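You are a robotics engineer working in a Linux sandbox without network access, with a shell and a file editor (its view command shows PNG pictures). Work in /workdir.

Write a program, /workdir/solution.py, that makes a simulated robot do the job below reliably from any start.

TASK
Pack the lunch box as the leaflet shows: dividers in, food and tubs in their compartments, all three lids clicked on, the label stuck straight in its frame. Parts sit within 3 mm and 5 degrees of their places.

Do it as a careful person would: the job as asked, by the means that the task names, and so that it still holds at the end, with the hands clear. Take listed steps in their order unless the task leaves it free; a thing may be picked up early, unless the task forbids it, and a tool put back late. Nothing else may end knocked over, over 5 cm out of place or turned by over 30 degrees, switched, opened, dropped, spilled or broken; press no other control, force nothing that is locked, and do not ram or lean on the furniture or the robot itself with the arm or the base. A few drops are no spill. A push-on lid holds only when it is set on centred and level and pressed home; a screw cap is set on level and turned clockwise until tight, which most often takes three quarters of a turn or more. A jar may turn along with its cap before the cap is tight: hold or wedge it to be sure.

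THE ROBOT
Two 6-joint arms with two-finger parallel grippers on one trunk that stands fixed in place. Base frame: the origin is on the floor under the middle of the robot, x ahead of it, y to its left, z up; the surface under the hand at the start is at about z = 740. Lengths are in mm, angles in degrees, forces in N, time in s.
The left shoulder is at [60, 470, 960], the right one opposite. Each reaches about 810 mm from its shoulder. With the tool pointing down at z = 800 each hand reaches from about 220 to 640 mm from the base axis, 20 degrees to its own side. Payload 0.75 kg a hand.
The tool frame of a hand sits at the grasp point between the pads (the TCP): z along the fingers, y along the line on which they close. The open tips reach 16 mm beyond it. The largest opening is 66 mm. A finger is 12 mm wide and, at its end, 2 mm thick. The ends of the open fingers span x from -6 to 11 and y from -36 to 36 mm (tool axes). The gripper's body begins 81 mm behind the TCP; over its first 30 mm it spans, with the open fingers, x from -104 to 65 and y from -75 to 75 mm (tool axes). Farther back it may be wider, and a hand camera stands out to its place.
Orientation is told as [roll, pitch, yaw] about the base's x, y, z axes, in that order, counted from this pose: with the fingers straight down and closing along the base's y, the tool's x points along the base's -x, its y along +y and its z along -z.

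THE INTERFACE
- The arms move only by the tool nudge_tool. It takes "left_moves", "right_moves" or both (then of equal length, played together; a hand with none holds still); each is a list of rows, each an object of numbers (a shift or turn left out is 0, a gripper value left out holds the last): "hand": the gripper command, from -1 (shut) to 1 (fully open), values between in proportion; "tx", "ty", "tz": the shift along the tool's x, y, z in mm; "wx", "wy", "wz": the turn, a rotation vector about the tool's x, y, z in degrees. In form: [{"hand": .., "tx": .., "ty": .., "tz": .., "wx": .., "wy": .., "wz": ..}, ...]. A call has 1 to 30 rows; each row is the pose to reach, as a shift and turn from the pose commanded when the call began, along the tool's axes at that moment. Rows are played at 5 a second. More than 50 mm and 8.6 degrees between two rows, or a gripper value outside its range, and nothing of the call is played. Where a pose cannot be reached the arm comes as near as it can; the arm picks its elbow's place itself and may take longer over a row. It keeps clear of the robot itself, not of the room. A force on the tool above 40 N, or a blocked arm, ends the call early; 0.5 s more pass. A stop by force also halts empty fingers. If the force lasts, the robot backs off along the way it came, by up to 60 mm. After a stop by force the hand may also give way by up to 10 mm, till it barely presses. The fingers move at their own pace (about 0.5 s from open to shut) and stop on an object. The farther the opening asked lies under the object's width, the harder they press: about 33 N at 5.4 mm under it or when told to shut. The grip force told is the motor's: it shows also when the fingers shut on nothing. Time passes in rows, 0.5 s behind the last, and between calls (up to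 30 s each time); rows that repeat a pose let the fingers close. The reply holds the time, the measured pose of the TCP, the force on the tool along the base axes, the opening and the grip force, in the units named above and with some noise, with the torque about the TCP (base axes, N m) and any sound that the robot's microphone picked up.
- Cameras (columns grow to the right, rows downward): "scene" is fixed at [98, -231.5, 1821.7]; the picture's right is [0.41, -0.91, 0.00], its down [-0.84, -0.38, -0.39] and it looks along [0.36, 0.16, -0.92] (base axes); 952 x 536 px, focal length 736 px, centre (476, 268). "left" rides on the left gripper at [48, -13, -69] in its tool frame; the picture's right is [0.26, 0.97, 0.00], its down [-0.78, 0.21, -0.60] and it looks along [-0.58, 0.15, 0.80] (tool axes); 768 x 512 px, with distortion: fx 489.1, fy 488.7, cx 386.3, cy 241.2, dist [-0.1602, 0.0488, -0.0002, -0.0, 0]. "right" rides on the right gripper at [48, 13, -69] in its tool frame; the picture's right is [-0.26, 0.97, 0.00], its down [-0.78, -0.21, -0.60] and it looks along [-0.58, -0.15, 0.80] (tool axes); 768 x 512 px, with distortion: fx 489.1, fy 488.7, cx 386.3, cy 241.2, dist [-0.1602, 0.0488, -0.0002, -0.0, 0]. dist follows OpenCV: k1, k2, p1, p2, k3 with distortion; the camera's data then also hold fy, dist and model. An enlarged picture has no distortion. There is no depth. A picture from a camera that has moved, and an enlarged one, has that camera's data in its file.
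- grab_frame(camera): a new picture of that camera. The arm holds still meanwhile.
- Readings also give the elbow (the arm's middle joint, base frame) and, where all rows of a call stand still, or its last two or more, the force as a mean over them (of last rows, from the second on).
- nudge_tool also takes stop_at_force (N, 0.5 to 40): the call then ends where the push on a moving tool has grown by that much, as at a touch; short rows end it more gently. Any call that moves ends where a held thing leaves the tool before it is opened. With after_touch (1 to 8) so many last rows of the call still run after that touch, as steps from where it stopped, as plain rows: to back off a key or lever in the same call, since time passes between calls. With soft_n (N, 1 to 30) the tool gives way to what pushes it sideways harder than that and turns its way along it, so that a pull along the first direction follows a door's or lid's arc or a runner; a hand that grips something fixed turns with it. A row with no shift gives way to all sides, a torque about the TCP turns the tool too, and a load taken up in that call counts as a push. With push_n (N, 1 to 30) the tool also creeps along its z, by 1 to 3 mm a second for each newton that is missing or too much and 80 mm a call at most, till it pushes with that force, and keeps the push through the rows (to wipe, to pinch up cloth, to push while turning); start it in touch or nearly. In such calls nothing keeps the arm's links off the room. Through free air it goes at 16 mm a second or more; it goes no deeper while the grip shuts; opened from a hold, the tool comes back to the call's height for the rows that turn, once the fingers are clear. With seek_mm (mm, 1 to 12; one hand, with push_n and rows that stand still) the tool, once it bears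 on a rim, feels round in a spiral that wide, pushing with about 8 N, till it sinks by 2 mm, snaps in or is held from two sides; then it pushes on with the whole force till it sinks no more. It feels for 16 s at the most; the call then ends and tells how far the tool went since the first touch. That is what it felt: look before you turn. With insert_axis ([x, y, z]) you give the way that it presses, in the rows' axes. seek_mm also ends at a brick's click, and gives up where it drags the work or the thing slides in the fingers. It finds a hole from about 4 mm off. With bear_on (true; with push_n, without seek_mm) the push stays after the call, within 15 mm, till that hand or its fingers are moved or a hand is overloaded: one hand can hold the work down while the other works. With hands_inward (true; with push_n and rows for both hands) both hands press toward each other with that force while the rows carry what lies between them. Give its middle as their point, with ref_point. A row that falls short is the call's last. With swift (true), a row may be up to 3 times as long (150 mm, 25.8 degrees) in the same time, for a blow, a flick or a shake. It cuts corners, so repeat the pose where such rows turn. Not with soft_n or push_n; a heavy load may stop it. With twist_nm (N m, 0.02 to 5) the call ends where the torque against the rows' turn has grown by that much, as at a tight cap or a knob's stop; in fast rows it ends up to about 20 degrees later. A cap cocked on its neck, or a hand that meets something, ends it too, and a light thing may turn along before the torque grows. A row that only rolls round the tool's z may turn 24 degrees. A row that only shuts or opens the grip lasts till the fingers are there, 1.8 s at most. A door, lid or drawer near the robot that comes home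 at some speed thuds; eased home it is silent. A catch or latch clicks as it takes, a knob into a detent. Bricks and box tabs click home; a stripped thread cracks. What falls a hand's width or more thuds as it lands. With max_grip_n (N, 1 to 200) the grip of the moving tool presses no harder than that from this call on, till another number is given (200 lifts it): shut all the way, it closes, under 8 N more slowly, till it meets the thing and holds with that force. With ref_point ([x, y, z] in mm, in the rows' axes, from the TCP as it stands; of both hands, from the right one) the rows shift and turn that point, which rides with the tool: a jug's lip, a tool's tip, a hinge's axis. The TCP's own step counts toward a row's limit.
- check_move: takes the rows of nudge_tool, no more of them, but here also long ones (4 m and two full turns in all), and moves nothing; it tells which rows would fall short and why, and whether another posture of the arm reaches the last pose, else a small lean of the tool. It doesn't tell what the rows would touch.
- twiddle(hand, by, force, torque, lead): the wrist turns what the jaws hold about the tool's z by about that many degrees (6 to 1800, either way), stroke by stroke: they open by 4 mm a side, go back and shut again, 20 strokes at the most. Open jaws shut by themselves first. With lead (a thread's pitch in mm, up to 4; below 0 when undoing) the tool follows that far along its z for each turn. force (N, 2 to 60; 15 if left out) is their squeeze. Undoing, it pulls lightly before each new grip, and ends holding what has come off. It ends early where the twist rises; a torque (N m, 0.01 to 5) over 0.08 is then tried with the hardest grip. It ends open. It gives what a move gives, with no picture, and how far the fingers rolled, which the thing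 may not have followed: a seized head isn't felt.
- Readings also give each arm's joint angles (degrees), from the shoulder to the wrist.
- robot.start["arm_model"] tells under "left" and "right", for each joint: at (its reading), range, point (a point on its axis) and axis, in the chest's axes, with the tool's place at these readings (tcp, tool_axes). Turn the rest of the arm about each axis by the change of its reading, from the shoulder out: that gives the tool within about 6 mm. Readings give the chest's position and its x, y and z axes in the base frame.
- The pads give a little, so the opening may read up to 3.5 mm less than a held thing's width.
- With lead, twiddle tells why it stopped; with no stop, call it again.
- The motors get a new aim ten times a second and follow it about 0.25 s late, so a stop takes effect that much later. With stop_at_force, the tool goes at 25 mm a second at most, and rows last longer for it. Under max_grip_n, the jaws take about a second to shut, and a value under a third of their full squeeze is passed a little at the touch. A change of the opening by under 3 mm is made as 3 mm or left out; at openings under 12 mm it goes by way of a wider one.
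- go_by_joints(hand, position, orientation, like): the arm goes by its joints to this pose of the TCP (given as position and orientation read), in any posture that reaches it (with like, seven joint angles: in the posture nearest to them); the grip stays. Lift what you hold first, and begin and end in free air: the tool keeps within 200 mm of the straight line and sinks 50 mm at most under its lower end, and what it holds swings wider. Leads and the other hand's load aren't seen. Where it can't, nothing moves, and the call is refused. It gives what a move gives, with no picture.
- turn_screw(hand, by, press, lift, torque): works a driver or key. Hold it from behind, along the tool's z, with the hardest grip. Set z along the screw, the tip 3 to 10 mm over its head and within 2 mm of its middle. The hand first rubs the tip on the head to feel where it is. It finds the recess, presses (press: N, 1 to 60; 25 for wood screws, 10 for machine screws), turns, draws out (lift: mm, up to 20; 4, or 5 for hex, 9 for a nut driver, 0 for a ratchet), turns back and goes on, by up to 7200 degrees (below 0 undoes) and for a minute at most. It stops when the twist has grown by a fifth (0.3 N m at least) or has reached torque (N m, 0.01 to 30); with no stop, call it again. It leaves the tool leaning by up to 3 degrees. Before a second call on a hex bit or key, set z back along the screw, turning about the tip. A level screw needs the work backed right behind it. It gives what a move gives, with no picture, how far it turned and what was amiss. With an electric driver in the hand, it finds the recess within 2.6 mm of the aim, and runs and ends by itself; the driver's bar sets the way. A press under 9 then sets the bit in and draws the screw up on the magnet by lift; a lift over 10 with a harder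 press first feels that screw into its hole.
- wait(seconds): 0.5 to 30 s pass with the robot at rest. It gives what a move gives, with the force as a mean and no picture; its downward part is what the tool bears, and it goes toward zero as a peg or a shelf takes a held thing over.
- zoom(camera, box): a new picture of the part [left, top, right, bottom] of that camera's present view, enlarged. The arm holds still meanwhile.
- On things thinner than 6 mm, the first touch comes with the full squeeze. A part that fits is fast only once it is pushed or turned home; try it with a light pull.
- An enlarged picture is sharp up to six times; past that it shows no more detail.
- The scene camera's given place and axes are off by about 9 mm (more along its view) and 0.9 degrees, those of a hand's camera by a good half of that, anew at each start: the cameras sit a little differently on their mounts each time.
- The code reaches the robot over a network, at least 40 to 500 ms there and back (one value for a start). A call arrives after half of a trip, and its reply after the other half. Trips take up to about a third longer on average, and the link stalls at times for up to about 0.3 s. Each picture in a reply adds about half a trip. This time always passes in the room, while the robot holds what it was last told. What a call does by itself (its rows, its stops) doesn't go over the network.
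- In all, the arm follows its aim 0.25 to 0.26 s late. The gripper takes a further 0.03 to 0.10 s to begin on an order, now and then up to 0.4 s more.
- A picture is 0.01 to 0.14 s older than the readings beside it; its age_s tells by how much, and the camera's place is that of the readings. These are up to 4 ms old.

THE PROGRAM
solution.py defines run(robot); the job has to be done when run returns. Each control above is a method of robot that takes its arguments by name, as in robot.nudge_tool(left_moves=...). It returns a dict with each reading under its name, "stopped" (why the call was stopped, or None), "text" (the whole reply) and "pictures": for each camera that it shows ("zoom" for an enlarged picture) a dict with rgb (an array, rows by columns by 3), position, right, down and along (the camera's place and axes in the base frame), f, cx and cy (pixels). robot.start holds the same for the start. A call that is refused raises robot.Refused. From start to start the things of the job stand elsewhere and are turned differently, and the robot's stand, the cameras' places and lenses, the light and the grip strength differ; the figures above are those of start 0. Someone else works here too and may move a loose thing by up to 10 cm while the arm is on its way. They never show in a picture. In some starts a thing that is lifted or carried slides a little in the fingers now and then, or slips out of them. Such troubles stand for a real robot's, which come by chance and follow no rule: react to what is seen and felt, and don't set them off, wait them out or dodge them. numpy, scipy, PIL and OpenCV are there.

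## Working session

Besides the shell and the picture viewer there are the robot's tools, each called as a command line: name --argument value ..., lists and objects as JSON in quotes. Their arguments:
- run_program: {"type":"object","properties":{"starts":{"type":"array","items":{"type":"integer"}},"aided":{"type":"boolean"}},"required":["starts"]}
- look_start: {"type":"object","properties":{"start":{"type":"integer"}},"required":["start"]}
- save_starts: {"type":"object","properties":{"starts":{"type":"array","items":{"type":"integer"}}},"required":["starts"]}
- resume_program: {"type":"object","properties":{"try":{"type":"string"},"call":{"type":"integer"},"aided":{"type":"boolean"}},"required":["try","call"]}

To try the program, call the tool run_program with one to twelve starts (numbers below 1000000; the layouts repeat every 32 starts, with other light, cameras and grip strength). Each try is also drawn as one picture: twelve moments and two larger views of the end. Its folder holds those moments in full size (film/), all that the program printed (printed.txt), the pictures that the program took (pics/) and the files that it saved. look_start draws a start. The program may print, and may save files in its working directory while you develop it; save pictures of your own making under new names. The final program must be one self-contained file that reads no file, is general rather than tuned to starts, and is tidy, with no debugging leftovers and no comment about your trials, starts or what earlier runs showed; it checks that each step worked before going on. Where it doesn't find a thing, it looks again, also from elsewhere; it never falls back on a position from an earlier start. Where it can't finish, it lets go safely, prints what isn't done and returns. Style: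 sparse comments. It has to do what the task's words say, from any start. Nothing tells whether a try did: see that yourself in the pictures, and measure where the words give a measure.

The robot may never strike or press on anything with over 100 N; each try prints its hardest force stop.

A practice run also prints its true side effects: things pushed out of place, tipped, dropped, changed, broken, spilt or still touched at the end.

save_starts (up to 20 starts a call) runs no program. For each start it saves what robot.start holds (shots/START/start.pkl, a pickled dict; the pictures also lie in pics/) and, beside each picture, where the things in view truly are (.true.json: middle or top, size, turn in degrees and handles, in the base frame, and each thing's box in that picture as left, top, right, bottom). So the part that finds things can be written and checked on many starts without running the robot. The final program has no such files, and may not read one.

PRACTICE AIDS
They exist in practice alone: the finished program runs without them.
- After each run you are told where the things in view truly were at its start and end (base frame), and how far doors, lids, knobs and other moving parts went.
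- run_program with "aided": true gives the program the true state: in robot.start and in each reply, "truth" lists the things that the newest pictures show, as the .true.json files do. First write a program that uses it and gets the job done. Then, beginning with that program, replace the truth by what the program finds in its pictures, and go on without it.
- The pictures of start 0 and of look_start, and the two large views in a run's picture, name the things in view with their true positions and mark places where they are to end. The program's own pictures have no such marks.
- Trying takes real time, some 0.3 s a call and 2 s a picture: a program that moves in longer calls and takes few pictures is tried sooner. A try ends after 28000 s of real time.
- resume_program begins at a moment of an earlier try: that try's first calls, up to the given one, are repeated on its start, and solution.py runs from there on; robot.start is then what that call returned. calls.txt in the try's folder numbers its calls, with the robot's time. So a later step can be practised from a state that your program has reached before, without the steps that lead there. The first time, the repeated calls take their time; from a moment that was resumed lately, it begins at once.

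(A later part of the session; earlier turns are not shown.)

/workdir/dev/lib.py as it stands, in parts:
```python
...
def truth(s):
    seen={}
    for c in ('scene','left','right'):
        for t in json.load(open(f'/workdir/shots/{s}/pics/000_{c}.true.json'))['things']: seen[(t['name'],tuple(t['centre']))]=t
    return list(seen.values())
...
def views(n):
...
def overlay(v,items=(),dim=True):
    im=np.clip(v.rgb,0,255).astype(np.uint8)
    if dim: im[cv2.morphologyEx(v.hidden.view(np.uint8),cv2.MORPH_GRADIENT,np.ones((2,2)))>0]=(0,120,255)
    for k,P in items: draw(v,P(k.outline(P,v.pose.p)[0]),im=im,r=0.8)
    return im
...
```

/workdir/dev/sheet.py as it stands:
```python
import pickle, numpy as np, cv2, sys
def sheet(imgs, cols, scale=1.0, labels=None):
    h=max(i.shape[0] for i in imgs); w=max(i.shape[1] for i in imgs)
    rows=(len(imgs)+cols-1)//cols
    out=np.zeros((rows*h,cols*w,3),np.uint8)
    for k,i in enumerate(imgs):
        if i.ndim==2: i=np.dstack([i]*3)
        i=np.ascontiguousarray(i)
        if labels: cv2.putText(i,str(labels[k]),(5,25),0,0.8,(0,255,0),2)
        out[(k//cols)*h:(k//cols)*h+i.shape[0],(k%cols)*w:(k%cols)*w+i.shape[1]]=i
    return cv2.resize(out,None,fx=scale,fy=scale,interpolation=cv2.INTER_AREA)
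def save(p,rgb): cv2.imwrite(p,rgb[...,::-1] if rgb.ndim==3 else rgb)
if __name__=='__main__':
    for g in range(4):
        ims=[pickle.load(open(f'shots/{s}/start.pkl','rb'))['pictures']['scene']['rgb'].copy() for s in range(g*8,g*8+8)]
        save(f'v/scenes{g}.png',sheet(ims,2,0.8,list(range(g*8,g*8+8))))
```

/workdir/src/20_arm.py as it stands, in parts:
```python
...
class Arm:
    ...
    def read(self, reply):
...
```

```bash
cd /workdir && cat src/70_job.py; cat dev/build.sh dev/wrap.py dev/x_common.py dev/log.sh
```

```text
# ---------------------------------------------------------------- the job

SKIRT = 8.5


def leaflet():
    """The things in the order of packing. X runs along the box to the right, Y to the back."""
    return [Thing(LONG), Thing(SHORT, -40, yaw=90), Thing(SHORT, 40, yaw=90),
            Thing(CROQUETTE, -80, 43), Thing(RIB, 0, 43),
            Thing(BITE, 61, 61.5), Thing(BITE, 100, 61.5), Thing(BITE, 80.5, 25),
            Thing(ROLL, -80, -63), Thing(ROLL, -80, -23),
            Thing(RADISH, 0, -43), Thing(SAUCE, 80, -43),
            Thing(TUB_LID, 0, -43, 24), Thing(TUB_LID, 80, -43, 24),
            Thing(BIG_LID, z=BOX[2] - SKIRT), Thing(LABEL, z=52)]


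SLIDING = np.array([3.0, 0.7, 2.0, 0.5, 3.0, 2.0])


def holds(arm, kind):
    return arm.gap == 0 and arm.width > grip_width(kind) / 2 - 1


class Job(Cell):
    def lookout(self, arm, tool, thing, gap):
        """A pose close above a grasp from which the hand's camera sees the thing."""
        points, solids = hand_points(gap), self.solids()
        for height in range(50 if thing.kind is BIG_LID else int(thing.kind.height - thing.kind.hold) + 22, 130, 6):
            for pose in (tool * Pose([14, 0, height / tool.R[2, 2]]), tool * Pose([0, 0, height / tool.R[2, 2]])):
                if clearance([pose], points, solids)[0] > 11 and arm.joints(pose, None, 2, 2) is not None:
                    return pose
        return tool.up(CARRY - TABLE)

    def spot(self, arm, thing):
        """Corrects a standing thing's pose by the hand's camera."""
        view, kind = self.glance(arm), thing.kind
        if thing.box:
            self.hide_others(view, thing)
        before = thing.pose
        if isinstance(kind, Divider):
            pose, fitting, visible = fit_pose(kind, thing.pose, [view], LYING * [0, 1, 1, 1, 1, 0.3] + 0.01, 6.0)
            seen = fitting > 0.6 and visible > 0.15
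            thing.put(pose, thing.box)
        else:
            seen = self.resight(view, thing, 14, 0)
        if not seen:
            thing.lose(before.p)
            raise Mishap("the %s isn't where it was" % kind.name)
        dbg("   spot", before.to(thing.pose)[[0, 1, 5]])

    def hide_others(self, view, thing):
        for solid in walls(self.box.pose, *BOX, 3):
            if (view.pose.p - solid.pose.p) @ unit((solid.pose.p - self.box.pose.p) * [1, 1, 0]) > 0:
                view.hide(solid.corners(), 2)
        for other in self.things:
            if other.box and other is not thing:
                view.hide(other.pose(other.kind.hull), 1.2 * view.pixels_per_mm(other.pose.p))

    def take(self, thing, plan):
        """Returns the thing's pose in tool axes."""
        arm, kind = plan.arm, thing.kind
        self.travel(arm, self.lookout(arm, thing.pose * plan.taking, thing, plan.gap), gap=plan.gap)
        self.spot(arm, thing)
        tool = thing.pose * plan.taking
        above = tool.up(max(kind.height - kind.hold + 12, min(arm.pose.p[2] - tool.p[2], 45)))
        arm.go(above, speed=70)
        if plan.gap - grip_width(kind) < 12:
            arm.settle(above, 1.0, PAD, 2.5, 1.5)
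        self.lower(arm, tool, 40)
        arm.settle(tool, 1.5, PAD, 3.0 if kind.height > 35 else 1.5, 1.2)
        width = arm.set_gap(0, kind.squeeze)
        dbg("   grip", tool.to(arm.pose), "width %.1f force %.1f" % (width, arm.reply[arm.side + "_finger_force"]))
        if not -3.5 - 1.5 * kind.rough < width - grip_width(kind) < 2 + 1.5 * kind.rough or width < 0.8:
            arm.set_gap(plan.gap)
            raise Mishap("the fingers missed the %s" % kind.name)
        held, ideal = arm.pose.inv() * thing.pose, plan.hanging.inv()
        ideal.p[[0, 2]] += (held(plan.taking(PAD)) - ideal(plan.taking(PAD)))[[0, 2]]
        return ideal

    def lower(self, arm, goal, step):
        """Goes down in steps, so that whatever is in the way is only touched lightly."""
        while True:
            drop = arm.pose.p[2] - goal.p[2]
            stage = goal.up(0 if drop < step + 2 else drop - drop / np.ceil(drop / step))
            done = arm.go(stage, speed=45)
            dbg("      lower", stage.to(arm.pose), arm.force)
            if not done or arm.pose.p[2] - stage.p[2] > 4.5:
                raise Mishap("the %s hand met something on its way down" % arm.side)
            if stage.p[2] - goal.p[2] < 0.01:
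                return

    def in_hand(self, arm, thing, held, views):
        pose, fitting, visible = fit_pose(thing.kind, arm.pose * held, views, SLIDING / [1, 1, 1, 1, 1, thing.kind.rough ** 2], 7.0, arm.pose * Pose(PAD))
        dbg("   in hand", held.to(arm.pose.inv() * pose), "fit %.2f vis %.2f" % (fitting, visible), pose.p, "%.1f %.1f" % (pose.yaw, pose.tilt), truth_of("", pose.p))
        return arm.pose.inv() * pose if fitting > 0.35 and visible > 0.15 else held

    def tool_for(self, kind, goal, held, plan):
        """The tool's pose that brings the held thing to its goal; round and soft things aren't set level anew."""
        tool = goal * held.inv()
        if kind.round or kind.rough > 1:
            R = (goal * plan.hanging).R
            R = R if kind.round else rz(goal.yaw - Pose(R=R @ held.R).yaw) @ R
            middle = UP * kind.height / 2
            tool = Pose(goal(middle) - R @ held(middle), R)
        return tool

    def carry(self, thing, plan, held, seat):
        """Brings a gripped thing above its seat in the box or, with no seat, its spot on the table. Returns goal and held."""
        arm, kind = plan.arm, thing.kind
        goal = self.box.pose * seat if seat else plan.end
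        hover = self.tool_for(kind, goal, held, plan).up(CARRY - goal.p[2] if seat else 25)
        self.travel(arm, hover, thing, held)
        if not holds(arm, kind):
            raise Mishap("the %s slipped out" % kind.name)
        if not seat:
            return goal, held
        views = [self.track_box()]
        if norm((self.box.pose * seat).p - goal.p) > 12:
            raise Mishap("the box has moved")
        views = (views if kind in (LONG, SHORT, BIG_LID) else []) + [self.glance(arm)]
        return self.box.pose * seat, self.in_hand(arm, thing, held, views)

    def set_down(self, thing, plan, goal, held, boxed):
        arm, kind = plan.arm, thing.kind
        tool = self.tool_for(kind, goal, held, plan)
        middle = held(UP * kind.height / 2)
        if boxed:
            entry = tool.up(TABLE + BOX[2] + 3 - goal.p[2])
            arm.go(entry, speed=50)
            arm.settle(entry, 1.2, middle, 2.0, 0.5 if kind in (LONG, SHORT) else 1.2)
        if kind in (LONG, SHORT):
            self.lower(arm, tool, 12)
            arm.go(tool.up(-4), speed=20, free=False)
        else:
            self.lower(arm, tool.up(1.5), 16 if boxed else 30)
            arm.settle(tool.up(1.5), 0.7 if boxed else 2.5, middle, 1.2, 1.2)
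        dbg("   release", tool.to(arm.pose), arm.force)
        arm.set_gap(self.room_to_open(arm, thing))
        thing.put(goal, self.box if boxed else None)

    def hook_on(self, arm, goal, held):
        """Hangs one corner of the big lid over the box, draws it against the walls and then lets the rest down."""
        far = -np.sign(held.inv().p[0])
        side = -np.sign(goal.inv()(arm.shoulder)[1])
        outward = np.array([far, side, 0.0])
        corner = outward * BOX + UP * SKIRT

        def tool(shift, height, lean):
            lid = goal * Pose(corner + shift * outward + height * UP, rot(lean * np.array([-5 * side, 3.5 * far, 0])))
            return lid * Pose(-corner) * held.inv()

        arm.go(tool(3, SKIRT + 5, 1), speed=40)
        arm.settle(tool(3, SKIRT + 5, 1), 1.2, held(corner), 1.5, 0.6)
        for stage in (tool(3, 1.5, 1), tool(-2.5, 1.5, 1), tool(-2.5, 0.5, 0.4), tool(-2, -1.5, 0)):
            arm.go(stage, speed=14, free=False)
            dbg("      hook", stage.to(arm.pose), arm.force, truth_of("cream"))
            dbg("", self.scene(goal.p, 150) and "", self.glance(arm) and "")

    def room_to_open(self, arm, thing):
        """The opening that leaves the fingers about as far from other things as from the one they let go."""
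        for play in (9, 7, 5.5, 4, 3):
            gap = min(OPENING, arm.width + 2 * play)
            if clearance([arm.pose], hand_points(gap), self.solids(thing))[0] > play / 2 - 1:
                break
        return gap

    def relay(self, thing, goal):
        """A plan to a free spot of the table from which the goal can be reached."""
        kind = thing.kind
        view = self.scene((370, 0), (180, 220))
        top, seen, grid = view.flat(view.rgb, (370, 0), (180, 220), TABLE, 2.0)
        level = top.mean(2)
        plain = seen & (np.ptp(top, axis=2) < 0.14 * level) & (np.abs(np.log(level / cv2.medianBlur(level, 5))) < 0.05)
        plain &= np.abs(np.log(level / view.brightness)) < 0.3
        plain[:3] = plain[-3:] = plain[:, :3] = plain[:, -3:] = False
        room = 2.0 * cv2.distanceTransform(cv2.medianBlur(plain.view(np.uint8), 3), cv2.DIST_L2, 5)
        for solid in self.solids(thing) + ([Solid(self.tray, *TRAY)] if self.tray else []):
            room = np.minimum(room, solid.distance(grid + 3 * UP))
        reach = np.max([np.linalg.norm((grid - arm.shoulder)[..., :2], axis=-1) for arm in self.arms], 0)
        badness = np.abs(reach - 560) + 3 * np.maximum(kind.half[0] + 30 - room, 0) + 1e4 * (room < kind.half[1] + 7)
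        best, solids = None, self.solids(thing)
        for _ in range(4):
            index = np.unravel_index(badness.argmin(), badness.shape)
            if badness[index] > 1e4 or best and best[0] < 8:
                break
            for yaw in (0,) if kind.round else (0, 45, 90, 135):
                spot = standing(*grid[index], yaw)
                if Solid(spot, *kind.half, 10, kind.corner).distance(grid[room < 1] + UP).min(initial=9) < 6:
                    continue
                second = best_plan(self.arms, kind, spot, goal, solids, self.leaflet)
                first = second and best_plan(self.arms, kind, thing.pose, spot, solids, self.leaflet)
                if first and (not best or first.cost + second.cost < best[0]):
                    best = (first.cost + second.cost, first)
            badness[np.linalg.norm(grid - grid[index], axis=-1) < 30] = 2e4
        return best

    def move(self, thing):
        """One pick and place toward the thing's place."""
        goal = self.box.pose * thing.place
        plan = best_plan(self.arms, thing.kind, thing.pose, goal, self.solids(thing), self.leaflet, (4, 2.5) if thing.box else (7, 4))
        boxed = True
        if (not plan or plan.cost > 12) and thing.kind not in (LONG, SHORT, BIG_LID):
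            relay = self.relay(thing, goal)
            if relay and (not plan or relay[0] + 6 < plan.cost):
                plan, boxed = relay[1], False
        if not plan:
            raise Failed("the %s can't be brought to its place" % thing.kind.name)
        dbg(thing.kind.name, plan.arm.side, "boxed" if boxed else "relay", "cost %.1f lean %.0f" % (plan.cost, 180 - plan.taking.tilt), plan.end.p, plan.arm.joints(thing.pose * plan.taking), plan.arm.joints(plan.end * plan.hanging))
        held = self.take(thing, plan)
        self.deliver(thing, plan, held, boxed)
        self.park(plan.arm)

    def deliver(self, thing, plan, held, boxed):
        arm, seat = plan.arm, self.box.pose.inv() * plan.end if boxed else None
        thing.lose()
        for _ in range(5):
            try:
                goal, held = self.carry(thing, plan, held, seat)
                return self.set_down(thing, plan, goal, held, boxed)
            except Mishap as mishap:
                dbg("   mishap", mishap)
                if not holds(arm, thing.kind):
                    thing.lose(arm.pose.p)
                    raise
        raise Failed("the %s doesn't go into its place" % thing.kind.name)

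    def inspect(self):
        """Measures where the things in the box lie."""
        view = self.track_box()
        blocked = view.hidden.copy()
        for thing in self.things:
            if thing.box:
                view.hidden = blocked.copy()
                if thing.kind not in (LONG, SHORT):
                    self.hide_others(view, thing)
                seen = self.resight(view, thing, 8, 2 if thing.kind.half[0] > 50 else 12)
                dbg("   lies", thing.kind.name, seen, thing.place.to(thing.seat)[[0, 1]], "%.1f" % wrap(thing.seat.yaw - thing.place.yaw, 180), true_seat(thing))
                if not seen and self.shown(view, thing):
                    thing.lose()

    def shown(self, view, thing):
        return view.shows(thing.pose(thing.kind.outline(thing.pose, view.pose.p)[0])).mean() > 0.4

    def pack(self, things):
        """Moves the things in their order until all lie in their places."""
        while True:
            amiss = [thing for thing in things if thing.miss()[0] > 2.3 or thing.miss()[1] > 4]
            if not amiss:
                return
            thing = amiss[0]
            checkpoint(self)
            thing.tries += 1
            if thing.tries > 9:
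                raise Failed("the %s isn't in its place" % thing.kind.name)
            try:
                if not thing.pose:
                    self.find(thing)
                if not thing.box:
                    self.update(thing)
                self.move(thing)
                if thing.box:
                    self.inspect()
            except Mishap as mishap:
                dbg("   mishap", mishap)
                for arm in self.arms:
                    self.park(arm)
#!/bin/bash
# build.sh final | build.sh [-r RUN CALL] [extra dev files]
cd /workdir
if [ "$1" = final ]; then cat src/*.py | grep -v -E '^\s*(dbg|checkpoint)\(' > solution.py
else
  cat src/*.py > solution.py
  if [ "$1" = -r ]; then
    python3 -c "
import glob,base64,zlib
f=glob.glob('runs/%03d_*/cp_$3.pkl'%int('$2'))[0]
print('\n_CALL=$3\n_STATE=%r'%base64.b64encode(zlib.compress(open(f,'rb').read())).decode())" >> solution.py || exit 1
    shift 3
  fi
  cat "$@" dev/wrap.py >> solution.py
fi
python3 -m py_compile solution.py


import pickle as _pickle, sys as _sys, traceback as _tb, time as _time, io as _io, base64 as _b64, zlib as _zlib
np.set_printoptions(precision=2, suppress=True, linewidth=220)
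_R = [None]
def dbg(*a):
    print('[%d]' % getattr(_R[0], 'n', 0), *a)
def truth_of(word, near=None):
    ts = [t for t in (getattr(_R[0], 'truth', None) or []) if word in t['name']]
    if near is not None: ts = sorted(ts, key=lambda t: norm(np.array(t['centre'][:2]) - near[:2]))[:1]
    return [(t['centre'], t['yaw'], t['tilt']) for t in ts]
class _P(_pickle.Pickler):
    def persistent_id(s, o):
        if o is _R[0]: return 'robot'
        if isinstance(o, (type, Kind)):
            for k, v in list(globals().items()):
                if v is o and not k.startswith('_'): return 'g:' + k
        if isinstance(o, np.ndarray) and o.size > 20000: return 'z:' + repr(o.shape)
        if isinstance(o, dict) and 'pictures' in o: return 'reply'
class _U(_pickle.Unpickler):
    def persistent_load(s, i):
        return _R[0] if i == 'robot' else _R[0].start if i == 'reply' else globals()[i[2:]] if i[0] == 'g' else np.zeros(eval(i[2:]), np.uint8)
def checkpoint(state):
    with open('cp_%d.pkl' % _R[0].n, 'wb') as f: _P(f).dump(state)
    print('== checkpoint', _R[0].n, 't', getattr(_R[0], 't', 0))
def restored():
    s = globals().get('_STATE')
    if s: _R[0].n = _CALL
    return s and _U(_io.BytesIO(_zlib.decompress(_b64.b64decode(s)))).load()
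class _Log:
    def __init__(s, robot):
        s._r = robot; s.start = robot.start; s.Refused = robot.Refused; s.n = 0; s.truth = robot.start.get('truth'); s.t = 0
        s._f = open('log.pkl', 'wb'); s._put('start', {}, robot.start)
    def _put(s, name, kw, r):
        r = dict(r); r['pictures'] = {c: {k: v for k, v in p.items() if k != 'rgb'} for c, p in r.get('pictures', {}).items()}
        _pickle.dump((name, kw, r), s._f); s._f.flush()
    def __getattr__(s, name):
        def call(**kw):
            r = getattr(s._r, name)(**kw); s._put(name, kw, r); s.n += 1; s.t = r.get('time_s', s.t)
            if r.get('pictures') and 'truth' in r: s.truth = r['truth']
            if r.get('stopped') or r.get('heard') or 'out of reach' in r['text']:
                print('   <call %d t=%s>' % (s.n, r.get('time_s')), r.get('stopped'), [l for l in r['text'].split('\n') if 'heard' in l or 'out of reach' in l])
            return r
        return call
_glance, _scene = Cell.glance, Cell.scene
def _keep(v):
    with open('views.pkl', 'ab') as f: _pickle.dump((_R[0].n, v.pose.p, v.pose.R, np.packbits(v.hidden), v.white), f)
    return v
Cell.glance = lambda s, *a: _keep(_glance(s, *a))
Cell.scene = lambda s, *a: _keep(_scene(s, *a))
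_run = run
def run(robot):
    out = _sys.stdout; _sys.stdout = open('dev.txt', 'w', buffering=1); t0 = _time.time()
    try:
        _R[0] = _Log(robot); _run(_R[0])
    except Exception:
        _tb.print_exc(file=_sys.stdout); print(_tb.format_exc()[-300:], file=out)
    finally:
        print('real %.0f s, cpu %.0f s, sim %s' % (_time.time() - t0, _time.process_time(), _R[0].t)); _sys.stdout = out
def true_seat(thing):
    b = truth_of('cream lunch'); word = {'rice roll': 'roll', 'tub lid': 'round tub'}.get(thing.kind.name, thing.kind.name); t = truth_of(word, thing.pose.p)
    if not b or not t: return ''
    box = standing(*b[0][0][:2], TABLE, b[0][1] + round(wrap(thing.box.pose.yaw - b[0][1]) / 180) * 180)
    box = Pose(box.p, thing.box.pose.R)
    return 'true', (box.inv()(t[0][0]) - thing.place.p - UP * thing.kind.height / 2).round(1), round(wrap(t[0][1] - box.yaw - thing.place.yaw, 180)), t[0][2]
Solid.bevel = 0.0


def boot(robot):
    c = restored()
    if c:
        for a in c.arms: a.read(robot.start)
        for t, n in zip(c.things, leaflet()):
            t.place = n.place; t.tries = 0
            for k, v in vars(n).items():
                if not hasattr(t, k): setattr(t, k, v)
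            if t.kind in (CROQUETTE, RIB) and t.pose and not t.box and t.pose.yaw > 0: t.put(t.pose * Pose(R=rz(180)))
            if isinstance(t.last, np.ndarray): t.last = standing(*t.last, -90)
        for k, v in vars(Thing(LUNCH_BOX)).items():
            if not hasattr(c.box, k): setattr(c.box, k, v)
    else:
        c = Job(robot, leaflet()); c.calibrate(); dbg('box', c.box.pose.p, c.box.pose.yaw, truth_of('cream lunch'), [a.white for a in c.arms], c.scene_white)
        c.survey()
        for t in c.things:
            if not t.pose: dbg(t.kind.name, 'MISSING')
        for a in c.arms: c.park(a)
    return c
#!/bin/bash
# log.sh RUN [pattern to drop]
grep -v -E "${2:-lower|sight|divider}" /workdir/runs/$(printf %03d $1)_*${3}/dev.txt | cut -c1-210
```

```bash
cd /workdir && for f in dev/x_pack.py dev/x_lid.py dev/x_lid2.py dev/x_big.py dev/x_big2.py dev/x_lab_common.py dev/x_lab.py dev/x_lab2.py dev/x_lab3.py dev/t_label.py dev/lib.py dev/see.py dev/calls.py; do echo "#### $f"; cat $f; done
```

```text
#### dev/x_pack.py


def run(robot):
    c = restored()
    if c:
        for a in c.arms: a.read(robot.start)
        for t, n in zip(c.things, leaflet()):
            t.place = n.place; t.tries = 0
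            if t.box: t.seat.p[2] = n.place.p[2]
            if t.kind in (CROQUETTE, RIB) and t.pose and not t.box and t.pose.yaw > 0: t.put(t.pose * Pose(R=rz(180)))
            if isinstance(t.last, np.ndarray): t.last = standing(*t.last, -90)
        for t in c.things + [c.box]:
            if not hasattr(t, 'tries'): t.tries = 0; t.last = None
    else:
        c = Job(robot, leaflet()); c.calibrate(); dbg('box', c.box.pose.p, c.box.pose.yaw, truth_of('cream lunch'), [a.white for a in c.arms], c.scene_white)
        c.survey()
        for t in c.things:
            if not t.pose: dbg(t.kind.name, 'MISSING')
        for a in c.arms: c.park(a)
    c.pack(c.things[:12])
    checkpoint(c)
#### dev/x_lid.py


def run(robot):
    c = boot(robot)
    for t in c.things[:3]: t.box, t.seat = c.box, t.place
    lid, tub = c.things[13], c.things[10]
    c.update(lid)
    lid.place = tub.seat.up(24)
    goal = c.box.pose * lid.place
    plan = best_plan(c.arms, lid.kind, lid.pose, goal, c.solids(lid), c.leaflet)
    arm = plan.arm
    dbg(arm.side, plan.cost, plan.taking.tilt, plan.gap)
    held = c.take(lid, plan)
    seat = c.box.pose.inv() * plan.end
    lid.lose()
    goal, held = c.carry(lid, plan, held, seat)
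    tool = c.tool_for(lid.kind, goal, held, plan)
    mid = held(UP * 5)
    arm.go(tool.up(12), speed=50); arm.settle(tool.up(12), 0.6, mid, 1.2, 1.0)
    c.glance(arm); dbg(truth_of('round tub', goal.p), truth_of('radish'))
    checkpoint((c, plan, held, tool))
    for z in (8, 5, 2, -1, -4, -8):
        arm.go(tool.up(z), speed=20, free=False)
        c.glance(arm); dbg(z, tool.to(arm.pose), arm.force, truth_of('round tub', goal.p), truth_of('radish'))
    arm.relax()
    arm.set_gap(66)
    c.glance(arm); dbg('open', tool.to(arm.pose), arm.force, truth_of('round tub', goal.p), truth_of('radish'))
    arm.go(tool.up(40)); c.glance(arm)
    checkpoint((c, plan, held, tool))
#### dev/x_lid2.py


def run(robot):
    c, plan, held, tool = restored()
    for a in c.arms: a.read(robot.start)
    arm = c.right; tub = c.things[10]
    c.park(arm)
    v = c.track_box()
    lid = c.things[13]; lid.put(tub.pose.up(26), c.box); tub.lose()
    dbg(c.resight(v, lid, 10, 0), lid.pose.p, truth_of('round tub', lid.pose.p))
    TIP = np.array([2.5, 0, 16.2])
    top = lid.pose.up(11).p
    tool = Pose(top, rz(bearing(top - arm.shoulder)) @ DOWNWARD) * Pose(-TIP)
    c.travel(arm, tool.up(25), gap=0)
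    arm.go(tool.up(4), speed=40); arm.settle(tool.up(4), 0.7, TIP)
    q = arm.joints(tool)
    dbg(q, arm.force)
    for F in (0, 5, 10, 15, 20, 25, 30, 35, 40):
        goal = arm.pressing(q, TIP, F); start = arm.command
        ok = arm.send([start + (goal - start) * t for t in (0.4, 0.8, 1)])
        lag = goal - arm.q
        c.glance(arm)
        dbg(F, ok, tool.to(arm.pose), arm.force, 'lag', lag, truth_of('round tub', top), truth_of('radish'))
        if not ok: break
    arm.send([arm.pressing(q, TIP, 5), q]); arm.go(tool.up(30)); c.glance(arm)
    dbg(truth_of('round tub', top), truth_of('radish'))
    c.park(arm); c.track_box()
    checkpoint(c)
#### dev/x_big.py


def run(robot):
    c = boot(robot)
    c.things[13].put(None)
    lid = c.things[14]
    v = c.scene(lid.pose.p, 160); dbg(c.resight(v, lid, 10, 5), lid.pose.p, lid.pose.yaw)
    goal = c.box.pose * lid.place
    plan = best_plan(c.arms, lid.kind, lid.pose, goal, c.solids(lid), c.leaflet, dislike=lambda a, q: 10 * c.covering(a, q))
    arm = plan.arm
    dbg(arm.side, plan.cost, plan.taking.tilt, plan.gap, plan.taking.p)
    held = c.take(lid, plan)
    seat = c.box.pose.inv() * plan.end
    lid.lose()
    goal, held = c.carry(lid, plan, held, seat)
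    checkpoint((c, plan, held, seat))
    c.hook_on(arm, goal, held)
    dbg((goal * held.inv()).to(arm.pose))
    arm.set_gap(30)
    lid.put(goal, c.box)
    c.park(arm)
    v = c.scene(goal.p, 150); dbg(c.resight(v, lid, 10, 5), lid.seat.p, lid.seat.yaw, truth_of('cream'))
    checkpoint(c)
#### dev/x_big2.py


def run(robot):
    c = restored()
    for a in c.arms: a.read(robot.start)
    arm = c.right; lid = c.things[14]
    TIP = np.array([2.5, 0, 16.2])
    for spot in ((0, 0), (105, 70), (-105, -70)):
        top = lid.pose((*spot, 12))
        tool = Pose(top, rz(bearing(top - arm.shoulder)) @ DOWNWARD) * Pose(-TIP)
        c.travel(arm, tool.up(25), gap=0, level=CARRY + 15)
        arm.go(tool.up(4), speed=40); arm.settle(tool.up(4), 1.5, TIP)
        q = arm.joints(tool)
        dbg(spot, q, arm.force)
        for F in (0, 5, 10, 15, 20, 25, 30, 35, 40) if spot == (0, 0) else (0, 15, 30):
            goal = arm.pressing(q, TIP, F); start = arm.command
            ok = arm.send([start + (goal - start) * t for t in (0.4, 0.8, 1)])
            dbg(F, ok, tool.to(arm.pose), arm.force)
            if not ok: break
        arm.send([arm.pressing(q, TIP, 5), q]); arm.go(tool.up(30))
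        if spot == (0, 0): checkpoint(c)
    c.park(arm)
    v = c.scene(lid.pose.p, 150); dbg(c.resight(v, lid, 10, 5), lid.seat.p, lid.seat.yaw, truth_of('cream'))
    c.scene(c.things[15].pose.p, 70)
    checkpoint(c)
#### dev/x_lab_common.py


TIP = np.array([2.5, 0, 16.])
def pinch(psi, p, s=1, d=9, x=0):
    B = np.array([[0, s, 0], [0, 0, s], [1, 0, 0]], float).T
    return Pose([x, -35 + d, 0], rz(90 + psi) @ ry(p) @ B) * Pose(-TIP)
def lab(): return [(t['centre'], t['size'], t['yaw'], t['tilt'], t['foot_top_z']) for t in _R[0].truth if 'label' in t['name']]
def shots(c, arm, note):
    tip = arm.pose(TIP)
    uv = c.wide.project(tip + arm.pose.R[:, 2] * 25, c.scene_pose)
    r = c.robot.zoom(camera='scene', box=[int(uv[0] - 60), int(uv[1] - 40), int(uv[0] + 60), int(uv[1] + 40)])
    _keep(View(r['pictures']['zoom'], c.scene_pose, c.scene_white)); a = lab()
    c.glance(arm); dbg(note, 'tip', tip, 'F', arm.force, 'w', arm.width, a or lab())
#### dev/x_lab.py


def run(robot):
    c = restored()
    for a in c.arms: a.read(robot.start)
    arm = c.right; label = c.things[15]
    v = c.scene(label.pose.p, 90); dbg(c.resight(v, label, 10, 5), label.pose.p, label.pose.yaw, lab())
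    tool = label.pose * pinch(0, 22)
    back = tool * Pose([0, 0, -25])
    c.travel(arm, back, gap=22, level=TABLE + 90)
    arm.settle(back, 1.5, TIP); shots(c, arm, 'before')
    arm.go(tool, speed=30); arm.settle(tool, 1.0, TIP, 1.0, 1.0); shots(c, arm, 'in')
    checkpoint((c, tool))
    arm.set_gap(0); shots(c, arm, 'shut')
    for z in (8, 20, 45):
        arm.go(tool.up(z), speed=20, free=False); shots(c, arm, z)
    checkpoint((c, tool))
#### dev/x_lab2.py


def run(robot):
    c, tool = restored()
    for a in c.arms: a.read(robot.start)
    arm = c.right; label = c.things[15]; lid = c.things[14]
    G = Pose(lid.pose((0, 0, 12)), lid.pose.R @ rz(180)); dbg(G.p, G.yaw)
    label.put(None)
    P = 50
    def at(theta, lift=0, h=8):
        T = G * pinch(0, P)
        hinge = G((0, 35 - (61 - h) * np.cos(np.radians(theta)), (61 - h) * np.sin(np.radians(theta)) + lift))
        return T.shifted(hinge - T(TIP + [0, 0, h]))
    dbg(arm.q, arm.joints(at(54, 12), arm.q)); c.travel(arm, arm.joints(at(54, 12), arm.q), level=TABLE + 120)
    arm.settle(at(54, 12), 1.0, TIP); shots(c, arm, 'hover')
    checkpoint((c, G))
    for theta in (54, 45, 35, 22, 10, 1):
        arm.go(at(theta), speed=20, free=False); shots(c, arm, theta); dbg(at(theta).to(arm.pose))
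    checkpoint((c, G))
    arm.set_gap(8); shots(c, arm, 'open')
    arm.go(arm.pose.shifted(G.R @ [0, -20, 3]), speed=15); shots(c, arm, 'back')
    arm.go(arm.pose.up(30), speed=30); shots(c, arm, 'up')
    checkpoint((c, G))
#### dev/x_lab3.py


def run(robot):
    c, G = restored()
    for a in c.arms: a.read(robot.start)
    arm = c.right
    P = 50
    def at(theta, lift=0, x=0, y=0, h=12.8):
        T = G * pinch(0, P)
        hinge = G((x, y + 35 - 46.7 * np.cos(np.radians(theta)), 46.7 * np.sin(np.radians(theta)) + lift))
        return T.shifted(hinge - T(TIP + [0, 0, h]))
    def step(*a, **k):
        arm.go(at(*a, **k), speed=20, free=False); shots(c, arm, (a, k)); dbg(truth_of('cream'))
    step(52); step(30); step(30, x=6); step(30, x=6, y=-6); step(30)
    step(15); step(6); step(6, x=6); step(6, x=6, y=-6); step(6); step(0, -3); step(6); step(6, x=6); step(6, 15)
#### dev/t_label.py
exec(open('/workdir/dev/lib.py').read())
TIP=np.array([2.5,0,16.])
def pinch(psi,p,s,d=9,x=0):
    B=np.array([[0,s,0],[0,0,s],[1,0,0]],float).T
    return Pose([x,-35+d,0],rz(90+psi)@ry(p)@B)*Pose(-TIP)
for st in range(32):
    T=truth(st); arm=Arm(Still(start(st)),'right')
    b=[t for t in T if t['name'].endswith('lunch box')][0]; l=[t for t in T if 'label' in t['name']]
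    yaw=b['yaw'] if abs(wrap(b['yaw']+90))<45 or abs(b['yaw'])<45 else wrap(b['yaw']+180)
    box=standing(*b['centre'][:2],TABLE,yaw)
    if not l: print(st,'no label'); continue
    L=standing(*l[0]['centre'][:2],815.5,l[0]['yaw'])
    solids=[PLATFORM,Solid(standing(0,0,0),2000,2000,TABLE),Solid(box,127,92.5,53.5),Solid(L*Pose([0,53,-75.5]),59,55,75)]+[Solid(box*Pose([s*80,0,53]),7,35,15) for s in(1,-1)]
    def ok(P,gap):
        q=arm.joints(P,None,4,4)
        if q is None: return '  x'
        if norm(P([0,0,-arm.hand])-arm.shoulder)<220: return '  n'
        pts=hand_points(gap); pts=pts[pts[:,2]<-10]
        return '%3d'%clearance([P],pts,solids)[0]
    G=box.up(53.5+3)
    print('%2d'%st,b['centre'][:2],'%4d'%yaw,l[0]['centre'][:2],'%4d'%l[0]['yaw'],'take',*[ok(L*pinch(0,p,1),20) for p in(5,15,25,35)],'| put',*[ok(G*pinch(0,p,1),6) for p in(28,35,45)],'| 30:',*[ok(G*pinch(30,p,1),6) for p in(28,35,45)],'| s-1',*[ok(G*pinch(0,p,-1),6) for p in(28,35,45)])
    if st==2: print(arm.joints(L*pinch(0,15,1)),arm.joints(G*pinch(0,30,1)),arm.joints(G*pinch(0,30,-1)),arm.limits)
#### dev/lib.py
import sys, glob, pickle, os, json
sys.path.insert(0,'/workdir/dev')
exec(''.join(open(f).read() for f in sorted(glob.glob('/workdir/src/*.py'))), globals())
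from sheet import sheet, save
np.set_printoptions(precision=2, suppress=True, linewidth=200)
def start(s): return pickle.load(open(f'/workdir/shots/{s}/start.pkl','rb'))
def truth(s):
    seen={}
    for c in ('scene','left','right'):
        for t in json.load(open(f'/workdir/shots/{s}/pics/000_{c}.true.json'))['things']: seen[(t['name'],tuple(t['centre']))]=t
    return list(seen.values())
def rundir(n):
    return sorted(glob.glob(f'/workdir/runs/{int(n):03d}_*'))[0] if str(n).isdigit() else sorted(glob.glob(f'/workdir/runs/{n}*'))[0]
def load(n):
    d=rundir(n); f=open(d+'/log.pkl','rb'); L=[]
    while True:
        try: L.append(pickle.load(f))
        except EOFError: break
    files=sorted(glob.glob(d+'/pics/*.png'),key=lambda s:int(os.path.basename(s).split('_')[0])); by={}
    for x in files: by.setdefault(x.split('_')[-1][:-4],[]).append(x)
    for name,kw,r in L:
        for c,p in r['pictures'].items(): p['file']=by[c].pop(0)
    return L
def rgb(p):
    p=dict(p); p['rgb']=cv2.imread(p['file'])[...,::-1].copy(); return p
class Done(BaseException): pass
class Replay:
    class Refused(Exception): pass
    def __init__(s,n):
        s.L=load(n); s.n=0; s.start=s.get(0)
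    def get(s,i):
        r=dict(s.L[i][2]); r['pictures']={c:rgb(p) for c,p in r['pictures'].items()}; return r
    def __getattr__(s,name):
        def call(**kw):
            s.n+=1
            if s.n>=len(s.L) or s.L[s.n][0]!=name: raise Done(f'diverged at {s.n} {name}')
            return s.get(s.n)
        return call
class Still:
    def __init__(s,st): s.start=st
def draw(view,P,col=(0,255,0),im=None,r=1):
    im=np.clip(view.rgb,0,255).astype(np.uint8) if im is None else im
    for u in view.project(np.reshape(P,(-1,3))):
        if np.abs(u).max()<5000: cv2.circle(im,tuple(np.round(u*16).astype(int).tolist()),int(16*r),col,-1,cv2.LINE_AA,4)
    return im

def true_scene(s):
    st=start(s); p=st['pictures']['scene']; v=View(p,told_pose(p))
    ts=[t for t in json.load(open(f'/workdir/shots/{s}/pics/000_scene.true.json'))['things'] if 'box' in t and max(t['size'])<75]
    X=np.array([t['centre'] for t in ts]); uv=np.array([[(t['box'][0]+t['box'][2])/2,(t['box'][1]+t['box'][3])/2] for t in ts])
    x=solve(lambda y:(v.project(X,v.pose.nudged(y))-uv).ravel()/0.6,np.zeros(6),[9,9,12,1,1,1],scale=2.0,rounds=8)[0]
    return v.pose.nudged(x)

def dbg(*a): print(*a)
def checkpoint(s): pass
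def truth_of(*a): return ''
def pic(n,call):
    f=glob.glob(rundir(n)+'/pics/%03d_*.png'%call)[0]; p=json.load(open(f[:-3]+'json')) if os.path.exists(f[:-3]+'json') else {}
    return f
def views(n):
    L=load(n); f=open(rundir(n)+'/views.pkl','rb'); out={}; src=open(rundir(n)+'/solution.py').read()
    first=int(src.split('\n_CALL=')[1].split()[0]) if '\n_CALL=' in src else 0
    class Lazy(dict):
        def __getitem__(s,k):
            c,p,R,h,w=dict.__getitem__(s,k); r=L[c-first][2]; v=View(rgb(list(r['pictures'].values())[0]),Pose(p,R),w)
            v.hidden=np.unpackbits(h)[:v.hidden.size].reshape(v.hidden.shape).astype(bool); v.truth=r.get('truth'); v.name=list(r['pictures'])[0]+str(L[c-first][1].get('camera')); return v
    out=Lazy()
    while True:
        try: e=pickle.load(f); out[e[0]]=e
        except EOFError: return out
def state(n,call,robot=None):
    class U(pickle.Unpickler):
        def persistent_load(s,i): return robot if i in('robot','reply') else globals()[i[2:]] if i[0]=='g' else np.zeros(eval(i[2:]),np.uint8)
    return U(open(rundir(n)+'/cp_%d.pkl'%call,'rb')).load()
def overlay(v,items=(),dim=True):
    im=np.clip(v.rgb,0,255).astype(np.uint8)
    if dim: im[cv2.morphologyEx(v.hidden.view(np.uint8),cv2.MORPH_GRADIENT,np.ones((2,2)))>0]=(0,120,255)
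    for k,P in items: draw(v,P(k.outline(P,v.pose.p)[0]),im=im,r=0.8)
    return im
def edgeview(v,k,P,mm=3,crop=None,scale=1):
    """outline (green) and found edges (red)"""
    sc=v.pixels_per_mm(P.p); img=cv2.GaussianBlur(k.image(v.rgb,v.brightness),(0,0),max(0.5,0.2*k.rough*sc))
    o=placed(P,k.outline(P,v.pose.p)); ok,uv,nrm,vis=v.edges(img,o,max(2,round(mm*sc)),0.3/max(1,0.25*k.rough*sc))
    pu=v.project(o[0]); lo=np.maximum(pu.min(0)-20,0).astype(int); hi=np.minimum(pu.max(0)+20,v.size).astype(int)
    im=overlay(v)[lo[1]:hi[1],lo[0]:hi[0]]; scale=crop/max(im.shape[:2]) if crop else scale
    im=cv2.resize(im,None,fx=scale,fy=scale,interpolation=cv2.INTER_CUBIC)
    for pts,col in ((pu,(0,255,0)),(uv[ok],(0,0,255))):
        for u in pts: cv2.circle(im,tuple(np.round(((u-lo+0.5)*scale-0.5)*16).astype(int).tolist()),20,col,-1,cv2.LINE_AA,4)
    return im
#### dev/see.py
exec(open('/workdir/dev/lib.py').read())
# see.py run scale cols call...
V=views(sys.argv[1]); calls=[int(a) for a in sys.argv[4:]] or list(V)
print(list(V))
save('v/a.png',sheet([overlay(V[k]) for k in calls],int(sys.argv[3]),float(sys.argv[2]),calls))
#### dev/calls.py
exec(open('/workdir/dev/lib.py').read())
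# calls.py run first last [word]
n=sys.argv[1]; L=load(n); src=open(rundir(n)+'/solution.py').read()
first=int(src.split('\n_CALL=')[1].split()[0]) if '\n_CALL=' in src else 0
for i in range(int(sys.argv[2]),int(sys.argv[3])+1):
    name,kw,r=L[i-first]
    if name=='nudge_tool':
        s='left' if 'left_moves' in kw else 'right'; rows=kw[s+'_moves']; last=rows[-1]
        print(i,r['time_s'],s,len(rows),np.array([last.get(k,0) for k in('tx','ty','tz','wx','wy','wz')]),r[s+'_position'],r[s+'_orientation'],'F',r[s+'_ft_force'],'w',r[s+'_width'],r[s+'_finger_force'],r['stopped'] or '',[l for l in r['text'].split('\n') if 'heard' in l] or '')
    else: print(i,name,kw.get('camera'),[(t['name'][:12],t['centre'],t['yaw'],t['tilt']) for t in r.get('truth',[]) if len(sys.argv)>4 and any(w in t['name'] for w in sys.argv[4:])])
```

View /workdir/start0/pics/000_scene.png

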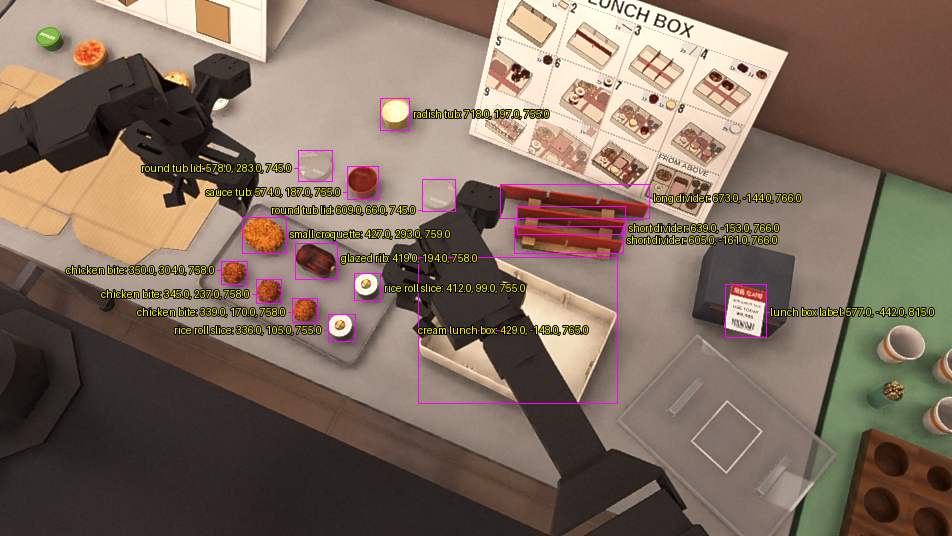

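```bash
cd /workdir && ls runs | tail -5; ls v; python3 - <<'E'
exec(open('/workdir/dev/lib.py').read())
for t in truth(2): print({k:v for k,v in t.items() if k!='box'})
E
```

```text
028_start2
029_start2
030_start2
031_start2
032_start2
a.png
b.png
s1.png
s2.png
s3.png
scenes0.png
scenes1.png
scenes2.png
scenes3.png
{'name': 'cream lunch box', 'centre': [348.0, -179.0, 765.0], 'size': [246.0, 177.0, 50.0], 'yaw': -86.0, 'tilt': 0, 'foot_top_z': [740.0, 790.0]}
{'name': 'long divider', 'centre': [564.0, -134.0, 766.0], 'size': [239.0, 3.0, 40.0], 'yaw': -89.0, 'tilt': 0, 'foot_top_z': [746.0, 786.0]}
{'name': 'short divider', 'centre': [494.0, -136.0, 766.0], 'size': [170.0, 3.0, 40.0], 'yaw': -89.0, 'tilt': 0, 'foot_top_z': [746.0, 786.0]}
{'name': 'short divider', 'centre': [529.0, -135.0, 766.0], 'size': [170.0, 3.0, 40.0], 'yaw': -89.0, 'tilt': 0, 'foot_top_z': [746.0, 786.0]}
{'name': 'small croquette', 'centre': [323.0, 278.0, 759.0], 'size': [67.0, 46.0, 30.0], 'yaw': -85.0, 'tilt': 0, 'foot_top_z': [744.0, 774.0]}
{'name': 'glazed rib', 'centre': [332.0, 178.0, 758.0], 'size': [63.0, 38.0, 28.0], 'yaw': -85.0, 'tilt': 0, 'foot_top_z': [744.0, 772.0]}
{'name': 'rice roll slice', 'centre': [340.0, 83.0, 755.0], 'size': [37.0, 37.0, 22.0], 'yaw': -85.0, 'tilt': 0, 'foot_top_z': [744.0, 766.0]}
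{'name': 'rice roll slice', 'centre': [264.0, 77.0, 755.0], 'size': [37.0, 37.0, 22.0], 'yaw': -85.0, 'tilt': 0, 'foot_top_z': [744.0, 766.0]}
{'name': 'chicken bite', 'centre': [245.0, 276.0, 758.0], 'size': [32.0, 34.0, 28.0], 'yaw': -85.0, 'tilt': 0, 'foot_top_z': [744.0, 772.0]}
{'name': 'chicken bite', 'centre': [251.0, 209.0, 758.0], 'size': [32.0, 34.0, 28.0], 'yaw': -85.0, 'tilt': 0, 'foot_top_z': [744.0, 772.0]}
{'name': 'chicken bite', 'centre': [256.0, 142.0, 758.0], 'size': [32.0, 34.0, 28.0], 'yaw': -85.0, 'tilt': 0, 'foot_top_z': [744.0, 772.0]}
{'name': 'radish tub', 'centre': [486.0, 236.0, 755.0], 'size': [50.0, 50.0, 30.0], 'yaw': 91.0, 'tilt': 0, 'foot_top_z': [740.0, 770.0]}
{'name': 'sauce tub', 'centre': [589.0, 236.0, 755.0], 'size': [50.0, 50.0, 30.0], 'yaw': -17.0, 'tilt': 0, 'foot_top_z': [740.0, 770.0]}
{'name': 'lunch box label', 'centre': [482.0, -386.0, 815.0], 'size': [50.0, 70.0, 0.0], 'yaw': -101.0, 'tilt': 0, 'foot_top_z': [815.0, 816.0]}
{'name': 'round tub lid', 'centre': [452.0, 28.0, 745.0], 'size': [58.0, 58.0, 11.0], 'yaw': -165.0, 'tilt': 0, 'foot_top_z': [740.0, 751.0]}
{'name': 'round tub lid', 'centre': [547.0, 131.0, 745.0], 'size': [58.0, 58.0, 11.0], 'yaw': 150.0, 'tilt': 0, 'foot_top_z': [740.0, 751.0]}
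```

```bash
cd /workdir && for r in 023 024 025; do echo == $r; head -c 2500 runs/${r}_start2/dev.txt | cut -c1-260; done; python3 dev/see.py 24 0.5 4
```

```text
== 023
[230]       sight tub lid [546.63 132.93 740.  ] -0.0 score 0.73 fit 0.93 vis 1.00 like 0.95 [([547.0, 131.0, 745.0], 150.0, 0)]
[230] left 30.73953160829692 150.0 66.0
Traceback (most recent call last):
  File "solution.py", line 1704, in run
    _R[0] = _Log(robot); _run(_R[0])
                         ~~~~^^^^^^^
  File "solution.py", line 1633, in run
    held = c.take(lid, plan)
  File "solution.py", line 1411, in take
    self.spot(arm, thing)
    ~~~~~~~~~^^^^^^^^^^^^
  File "solution.py", line 1396, in spot
    raise Mishap("the %s isn't where it was" % kind.name)
<run_path>.Mishap: the tub lid isn't where it was
real 7 s, cpu 1 s, sim 522.5
== 024
[230]       sight tub lid [452.12  29.62 740.  ] -0.0 score 0.60 fit 0.65 vis 1.00 like 0.97 [([452.0, 28.0, 745.0], -165.0, 0)]
[230] right 21.505259615392717 160.00000000000003 66.0
[232]       sight tub lid [452.14  30.74 740.  ] -0.0 score 0.52 fit 0.96 vis 1.00 like 0.38 [([452.0, 28.0, 745.0], -165.0, 0)]
[232]    spot [0.02 1.12 0.  ]
[236]       lower [-0.03 -0.17  0.73 -0.12 -0.32  0.18] [-3.7 -3.1  4.3]
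[237]    grip [-0.44  0.69  0.7   0.29 -0.06 -0.02] width 55.2 force 10.1
[239]       sight box [ 355.95 -176.66  740.  ] -85.8 score 0.73 fit 1.00 vis 0.67 like 1.00 [([353.0, -178.0, 765.0], -86.0, 0)]
[240]    in hand [ 3.68  0.95 -4.68 -0.   -0.   -0.  ] fit 0.98 vis 0.81 [ 315.08 -177.17  812.19] 4.2 0.9 [([312.0, -179.0, 812.0], -161.0, 1)]
[249] [([311.0, -182.0, 779.0], -161.0, 1)] [([311.0, -182.0, 759.0], 51.0, 0)]
== checkpoint 249 t 548.6
[251] 8 [ 0.65 -0.62  7.73 -0.06 -0.15  0.08] [-3.9 -2.3  1.8] [([311.0, -183.0, 776.0], -161.0, 0)] [([311.0, -182.0, 759.0], 51.0, 0)]
[253] 5 [ 1.8   1.35  6.51  0.47 -0.53  0.21] [-1.6 -2.3  4.3] [([312.0, -181.0, 775.0], -161.0, 1)] [([312.0, -181.0, 759.0], 52.0, 0)]
[255] 2 [ 2.33  1.99  6.22  0.68 -0.58 -0.09] [-1.8 -2.6  8.6] [([313.0, -180.0, 774.0], -161.0, 1)] [([313.0, -180.0, 759.0], 52.0, 0)]
[257] -1 [ 2.85  3.69  5.3   1.07 -0.83 -0.06] [-1.  -2.5 14.5] [([314.0, -178.0, 774.0], -161.0, 0)] [([313.0, -179.0, 759.0], 52.0, 0)]
[259] -4 [ 3.63  4.    3.92  1.21 -1.02 -0.58] [-0.9 -1.8 15.7] [([314.0, -178.0, 774.0], -162.0, 1)] [([314.0, -178.0, 759.0], 52.0, 0)]
[261] -8 [ 5.29  5.84  3.99  1.58 -1.12  0.15] [-8.6 -6.4 23.1] [([316.0, -176.0, 774.0], -161.0, 1)] [([316.0, -177.0, 759.0], 53.0, 0)]
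[264] open [ 4.68  5.91  4.6   1.59 -1.    0.32] [ 0.   0.7 -0.9] [([316.0, -176.0, 775.0], -161.0, 0)] [([316.0, -176.0, 759.0], 53.0, 0)]
== checkpoint 266 t 574.1
real 85 s, cpu 1 s, sim 574.1
== 025
[268]       sight box [ 359.   -178.07  740.  ] -86.3 score 0.89 fit 1.00 vis 1.00 like 1.00 [([356.0, -179.0, 765.0], -87.0, 0)]
[268] False [ 316.67 -180.8   770.  ] [([316.0, -178.0, 775.0], -162.0, 0)]
[276] [ 47.5   24.43 110.52   1.42  46.8    2.12] [-1.2 -1.6 -2.4]
[278] 0 True [ 0.53 -0.05 -0.31  0.02 -0.35  0.36] [2.  1.4 6.7] lag [-0.04  0.59  0.18  0.22  0.35  0.11] [([316.0, -177.0, 775.0], -162.0, 0)] [([316.0, -178.0, 759.0], 53.0, 0)]
[280] 5 True [ 0.12 -0.64 -0.27 -0.13 -0.25  0.36] [-2.1 -1.2  9.3] lag [-0.08  0.99  0.44  0.35  0.24 -0.02] [([316.0, -178.0, 774.0], -162.0, 0)] [([316.0, -178.0, 759.0], 53.0, 0)]
[282] 10 True [ 0.2  -0.65 -0.48 -0.06 -0.32  0.36] [ 1.5  2.4 15.5] lag [-0.06  1.4   0.66  0.35  0.27 -0.  ] [([316.0, -178.0, 774.0], -162.0, 0)] [([316.0, -178.0, 759.0], 53.0, 0)]
[284] 15 True [ 0.73 -0.61 -1.63 -0.01 -0.34  0.33] [ 1.3  1.5 18.8] lag [0.02 1.74 0.8  0.35 0.55 0.08] [([316.0, -178.0, 773.0], -162.0, 0)] [([316.0, -178.0, 759.0], 53.0, 0)]
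[286] 20 True [ 0.63 -0.84 -1.64 -0.03 -0.33  0.33] [ 2.7  2.7 21.6] lag [0.02 2.18 1.03 0.35 0.55 0.08] [([316.0, -178.0, 773.0], -162.0, 0)] [([316.0, -178.0, 759.0], 53.0, 0)]
[288] 25 True [ 0.48 -1.01 -1.7  -0.09 -0.29  0.33] [ 2.2  2.3 23.9] lag [0.02 2.59 1.31 0.35 0.42 0.08] [([315.0, -178.0, 773.0], -162.0, 0)] [([316.0, -178.0, 759.0], 53.0, 0)]
[290] 30 True [ 0.14 -1.58 -1.76 -0.15 -0.26  0.33] [ 1.7  1.9 29.5] lag [0.03 3.03 1.51 0.35 0.44 0.09] [([315.0, -179.0, 773.0], -162.0, 0)] [([315.0, -178.0, 759.0], 53.0, 0)]
[292] 35 True [ 0.1  -1.76 -1.81 -0.2  -0.22  0.33] [ 0.8  0.3 32.3] lag [0.04 3.43 1.81 0.34 0.31 0.11] [([315.0, -179.0, 773.0], -162.0, 0)] [([315.0, -179.0, 759.0], 53.0, 0)]
[294] 40 True [ 0.24 -1.64 -1.92 -0.29 -0.26  0.34] [-0.1  0.2 39.5] lag [-0.    3.83  2.11  0.48  0.17 -0.03] [([315.0, -179.0, 773.0], -162.0, 0)] [([315.0, -179.0, 759.0], 53.0, 0)]
[297] [([314.0, -180.0, 773.0], -162.0, 0)] [([314.0, -180.0, 759.0], 53.0, 0)]
[299]       sight box [ 358.83 -178.18  740.  ] -86.3 score 0.90 fit 1.00 vis 1.00 like 1.00 [([356.0, -179.0, 764.0], -87.0, 0)]
== checkpoint 299 t 623.3
real 52 s, cpu 1 s, sim 623.3
[230, 232, 239, 240, 249, 251, 253, 255, 257, 259, 261, 264, 266]
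```

```bash
cd /workdir && cat dev/sheet.py; python3 - <<'E'
exec(open('/workdir/dev/lib.py').read())
V=views(24); W=views(25); print(list(W))
ims=[overlay(V[k],dim=False) for k in (232,240,249,266)]+[overlay(W[k],dim=False) for k in (268,299)]
save('v/a.png',sheet(ims,3,0.75,[232,240,249,266,268,299]))
E
```

```text
import pickle, numpy as np, cv2, sys
def sheet(imgs, cols, scale=1.0, labels=None):
    h=max(i.shape[0] for i in imgs); w=max(i.shape[1] for i in imgs)
    rows=(len(imgs)+cols-1)//cols
    out=np.zeros((rows*h,cols*w,3),np.uint8)
    for k,i in enumerate(imgs):
        if i.ndim==2: i=np.dstack([i]*3)
        i=np.ascontiguousarray(i)
        if labels: cv2.putText(i,str(labels[k]),(5,25),0,0.8,(0,255,0),2)
        out[(k//cols)*h:(k//cols)*h+i.shape[0],(k%cols)*w:(k%cols)*w+i.shape[1]]=i
    return cv2.resize(out,None,fx=scale,fy=scale,interpolation=cv2.INTER_AREA)
def save(p,rgb): cv2.imwrite(p,rgb[...,::-1] if rgb.ndim==3 else rgb)
if __name__=='__main__':
    for g in range(4):
        ims=[pickle.load(open(f'shots/{s}/start.pkl','rb'))['pictures']['scene']['rgb'].copy() for s in range(g*8,g*8+8)]
        save(f'v/scenes{g}.png',sheet(ims,2,0.8,list(range(g*8,g*8+8))))
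[268, 278, 280, 282, 284, 286, 288, 290, 292, 294, 297, 299]
```

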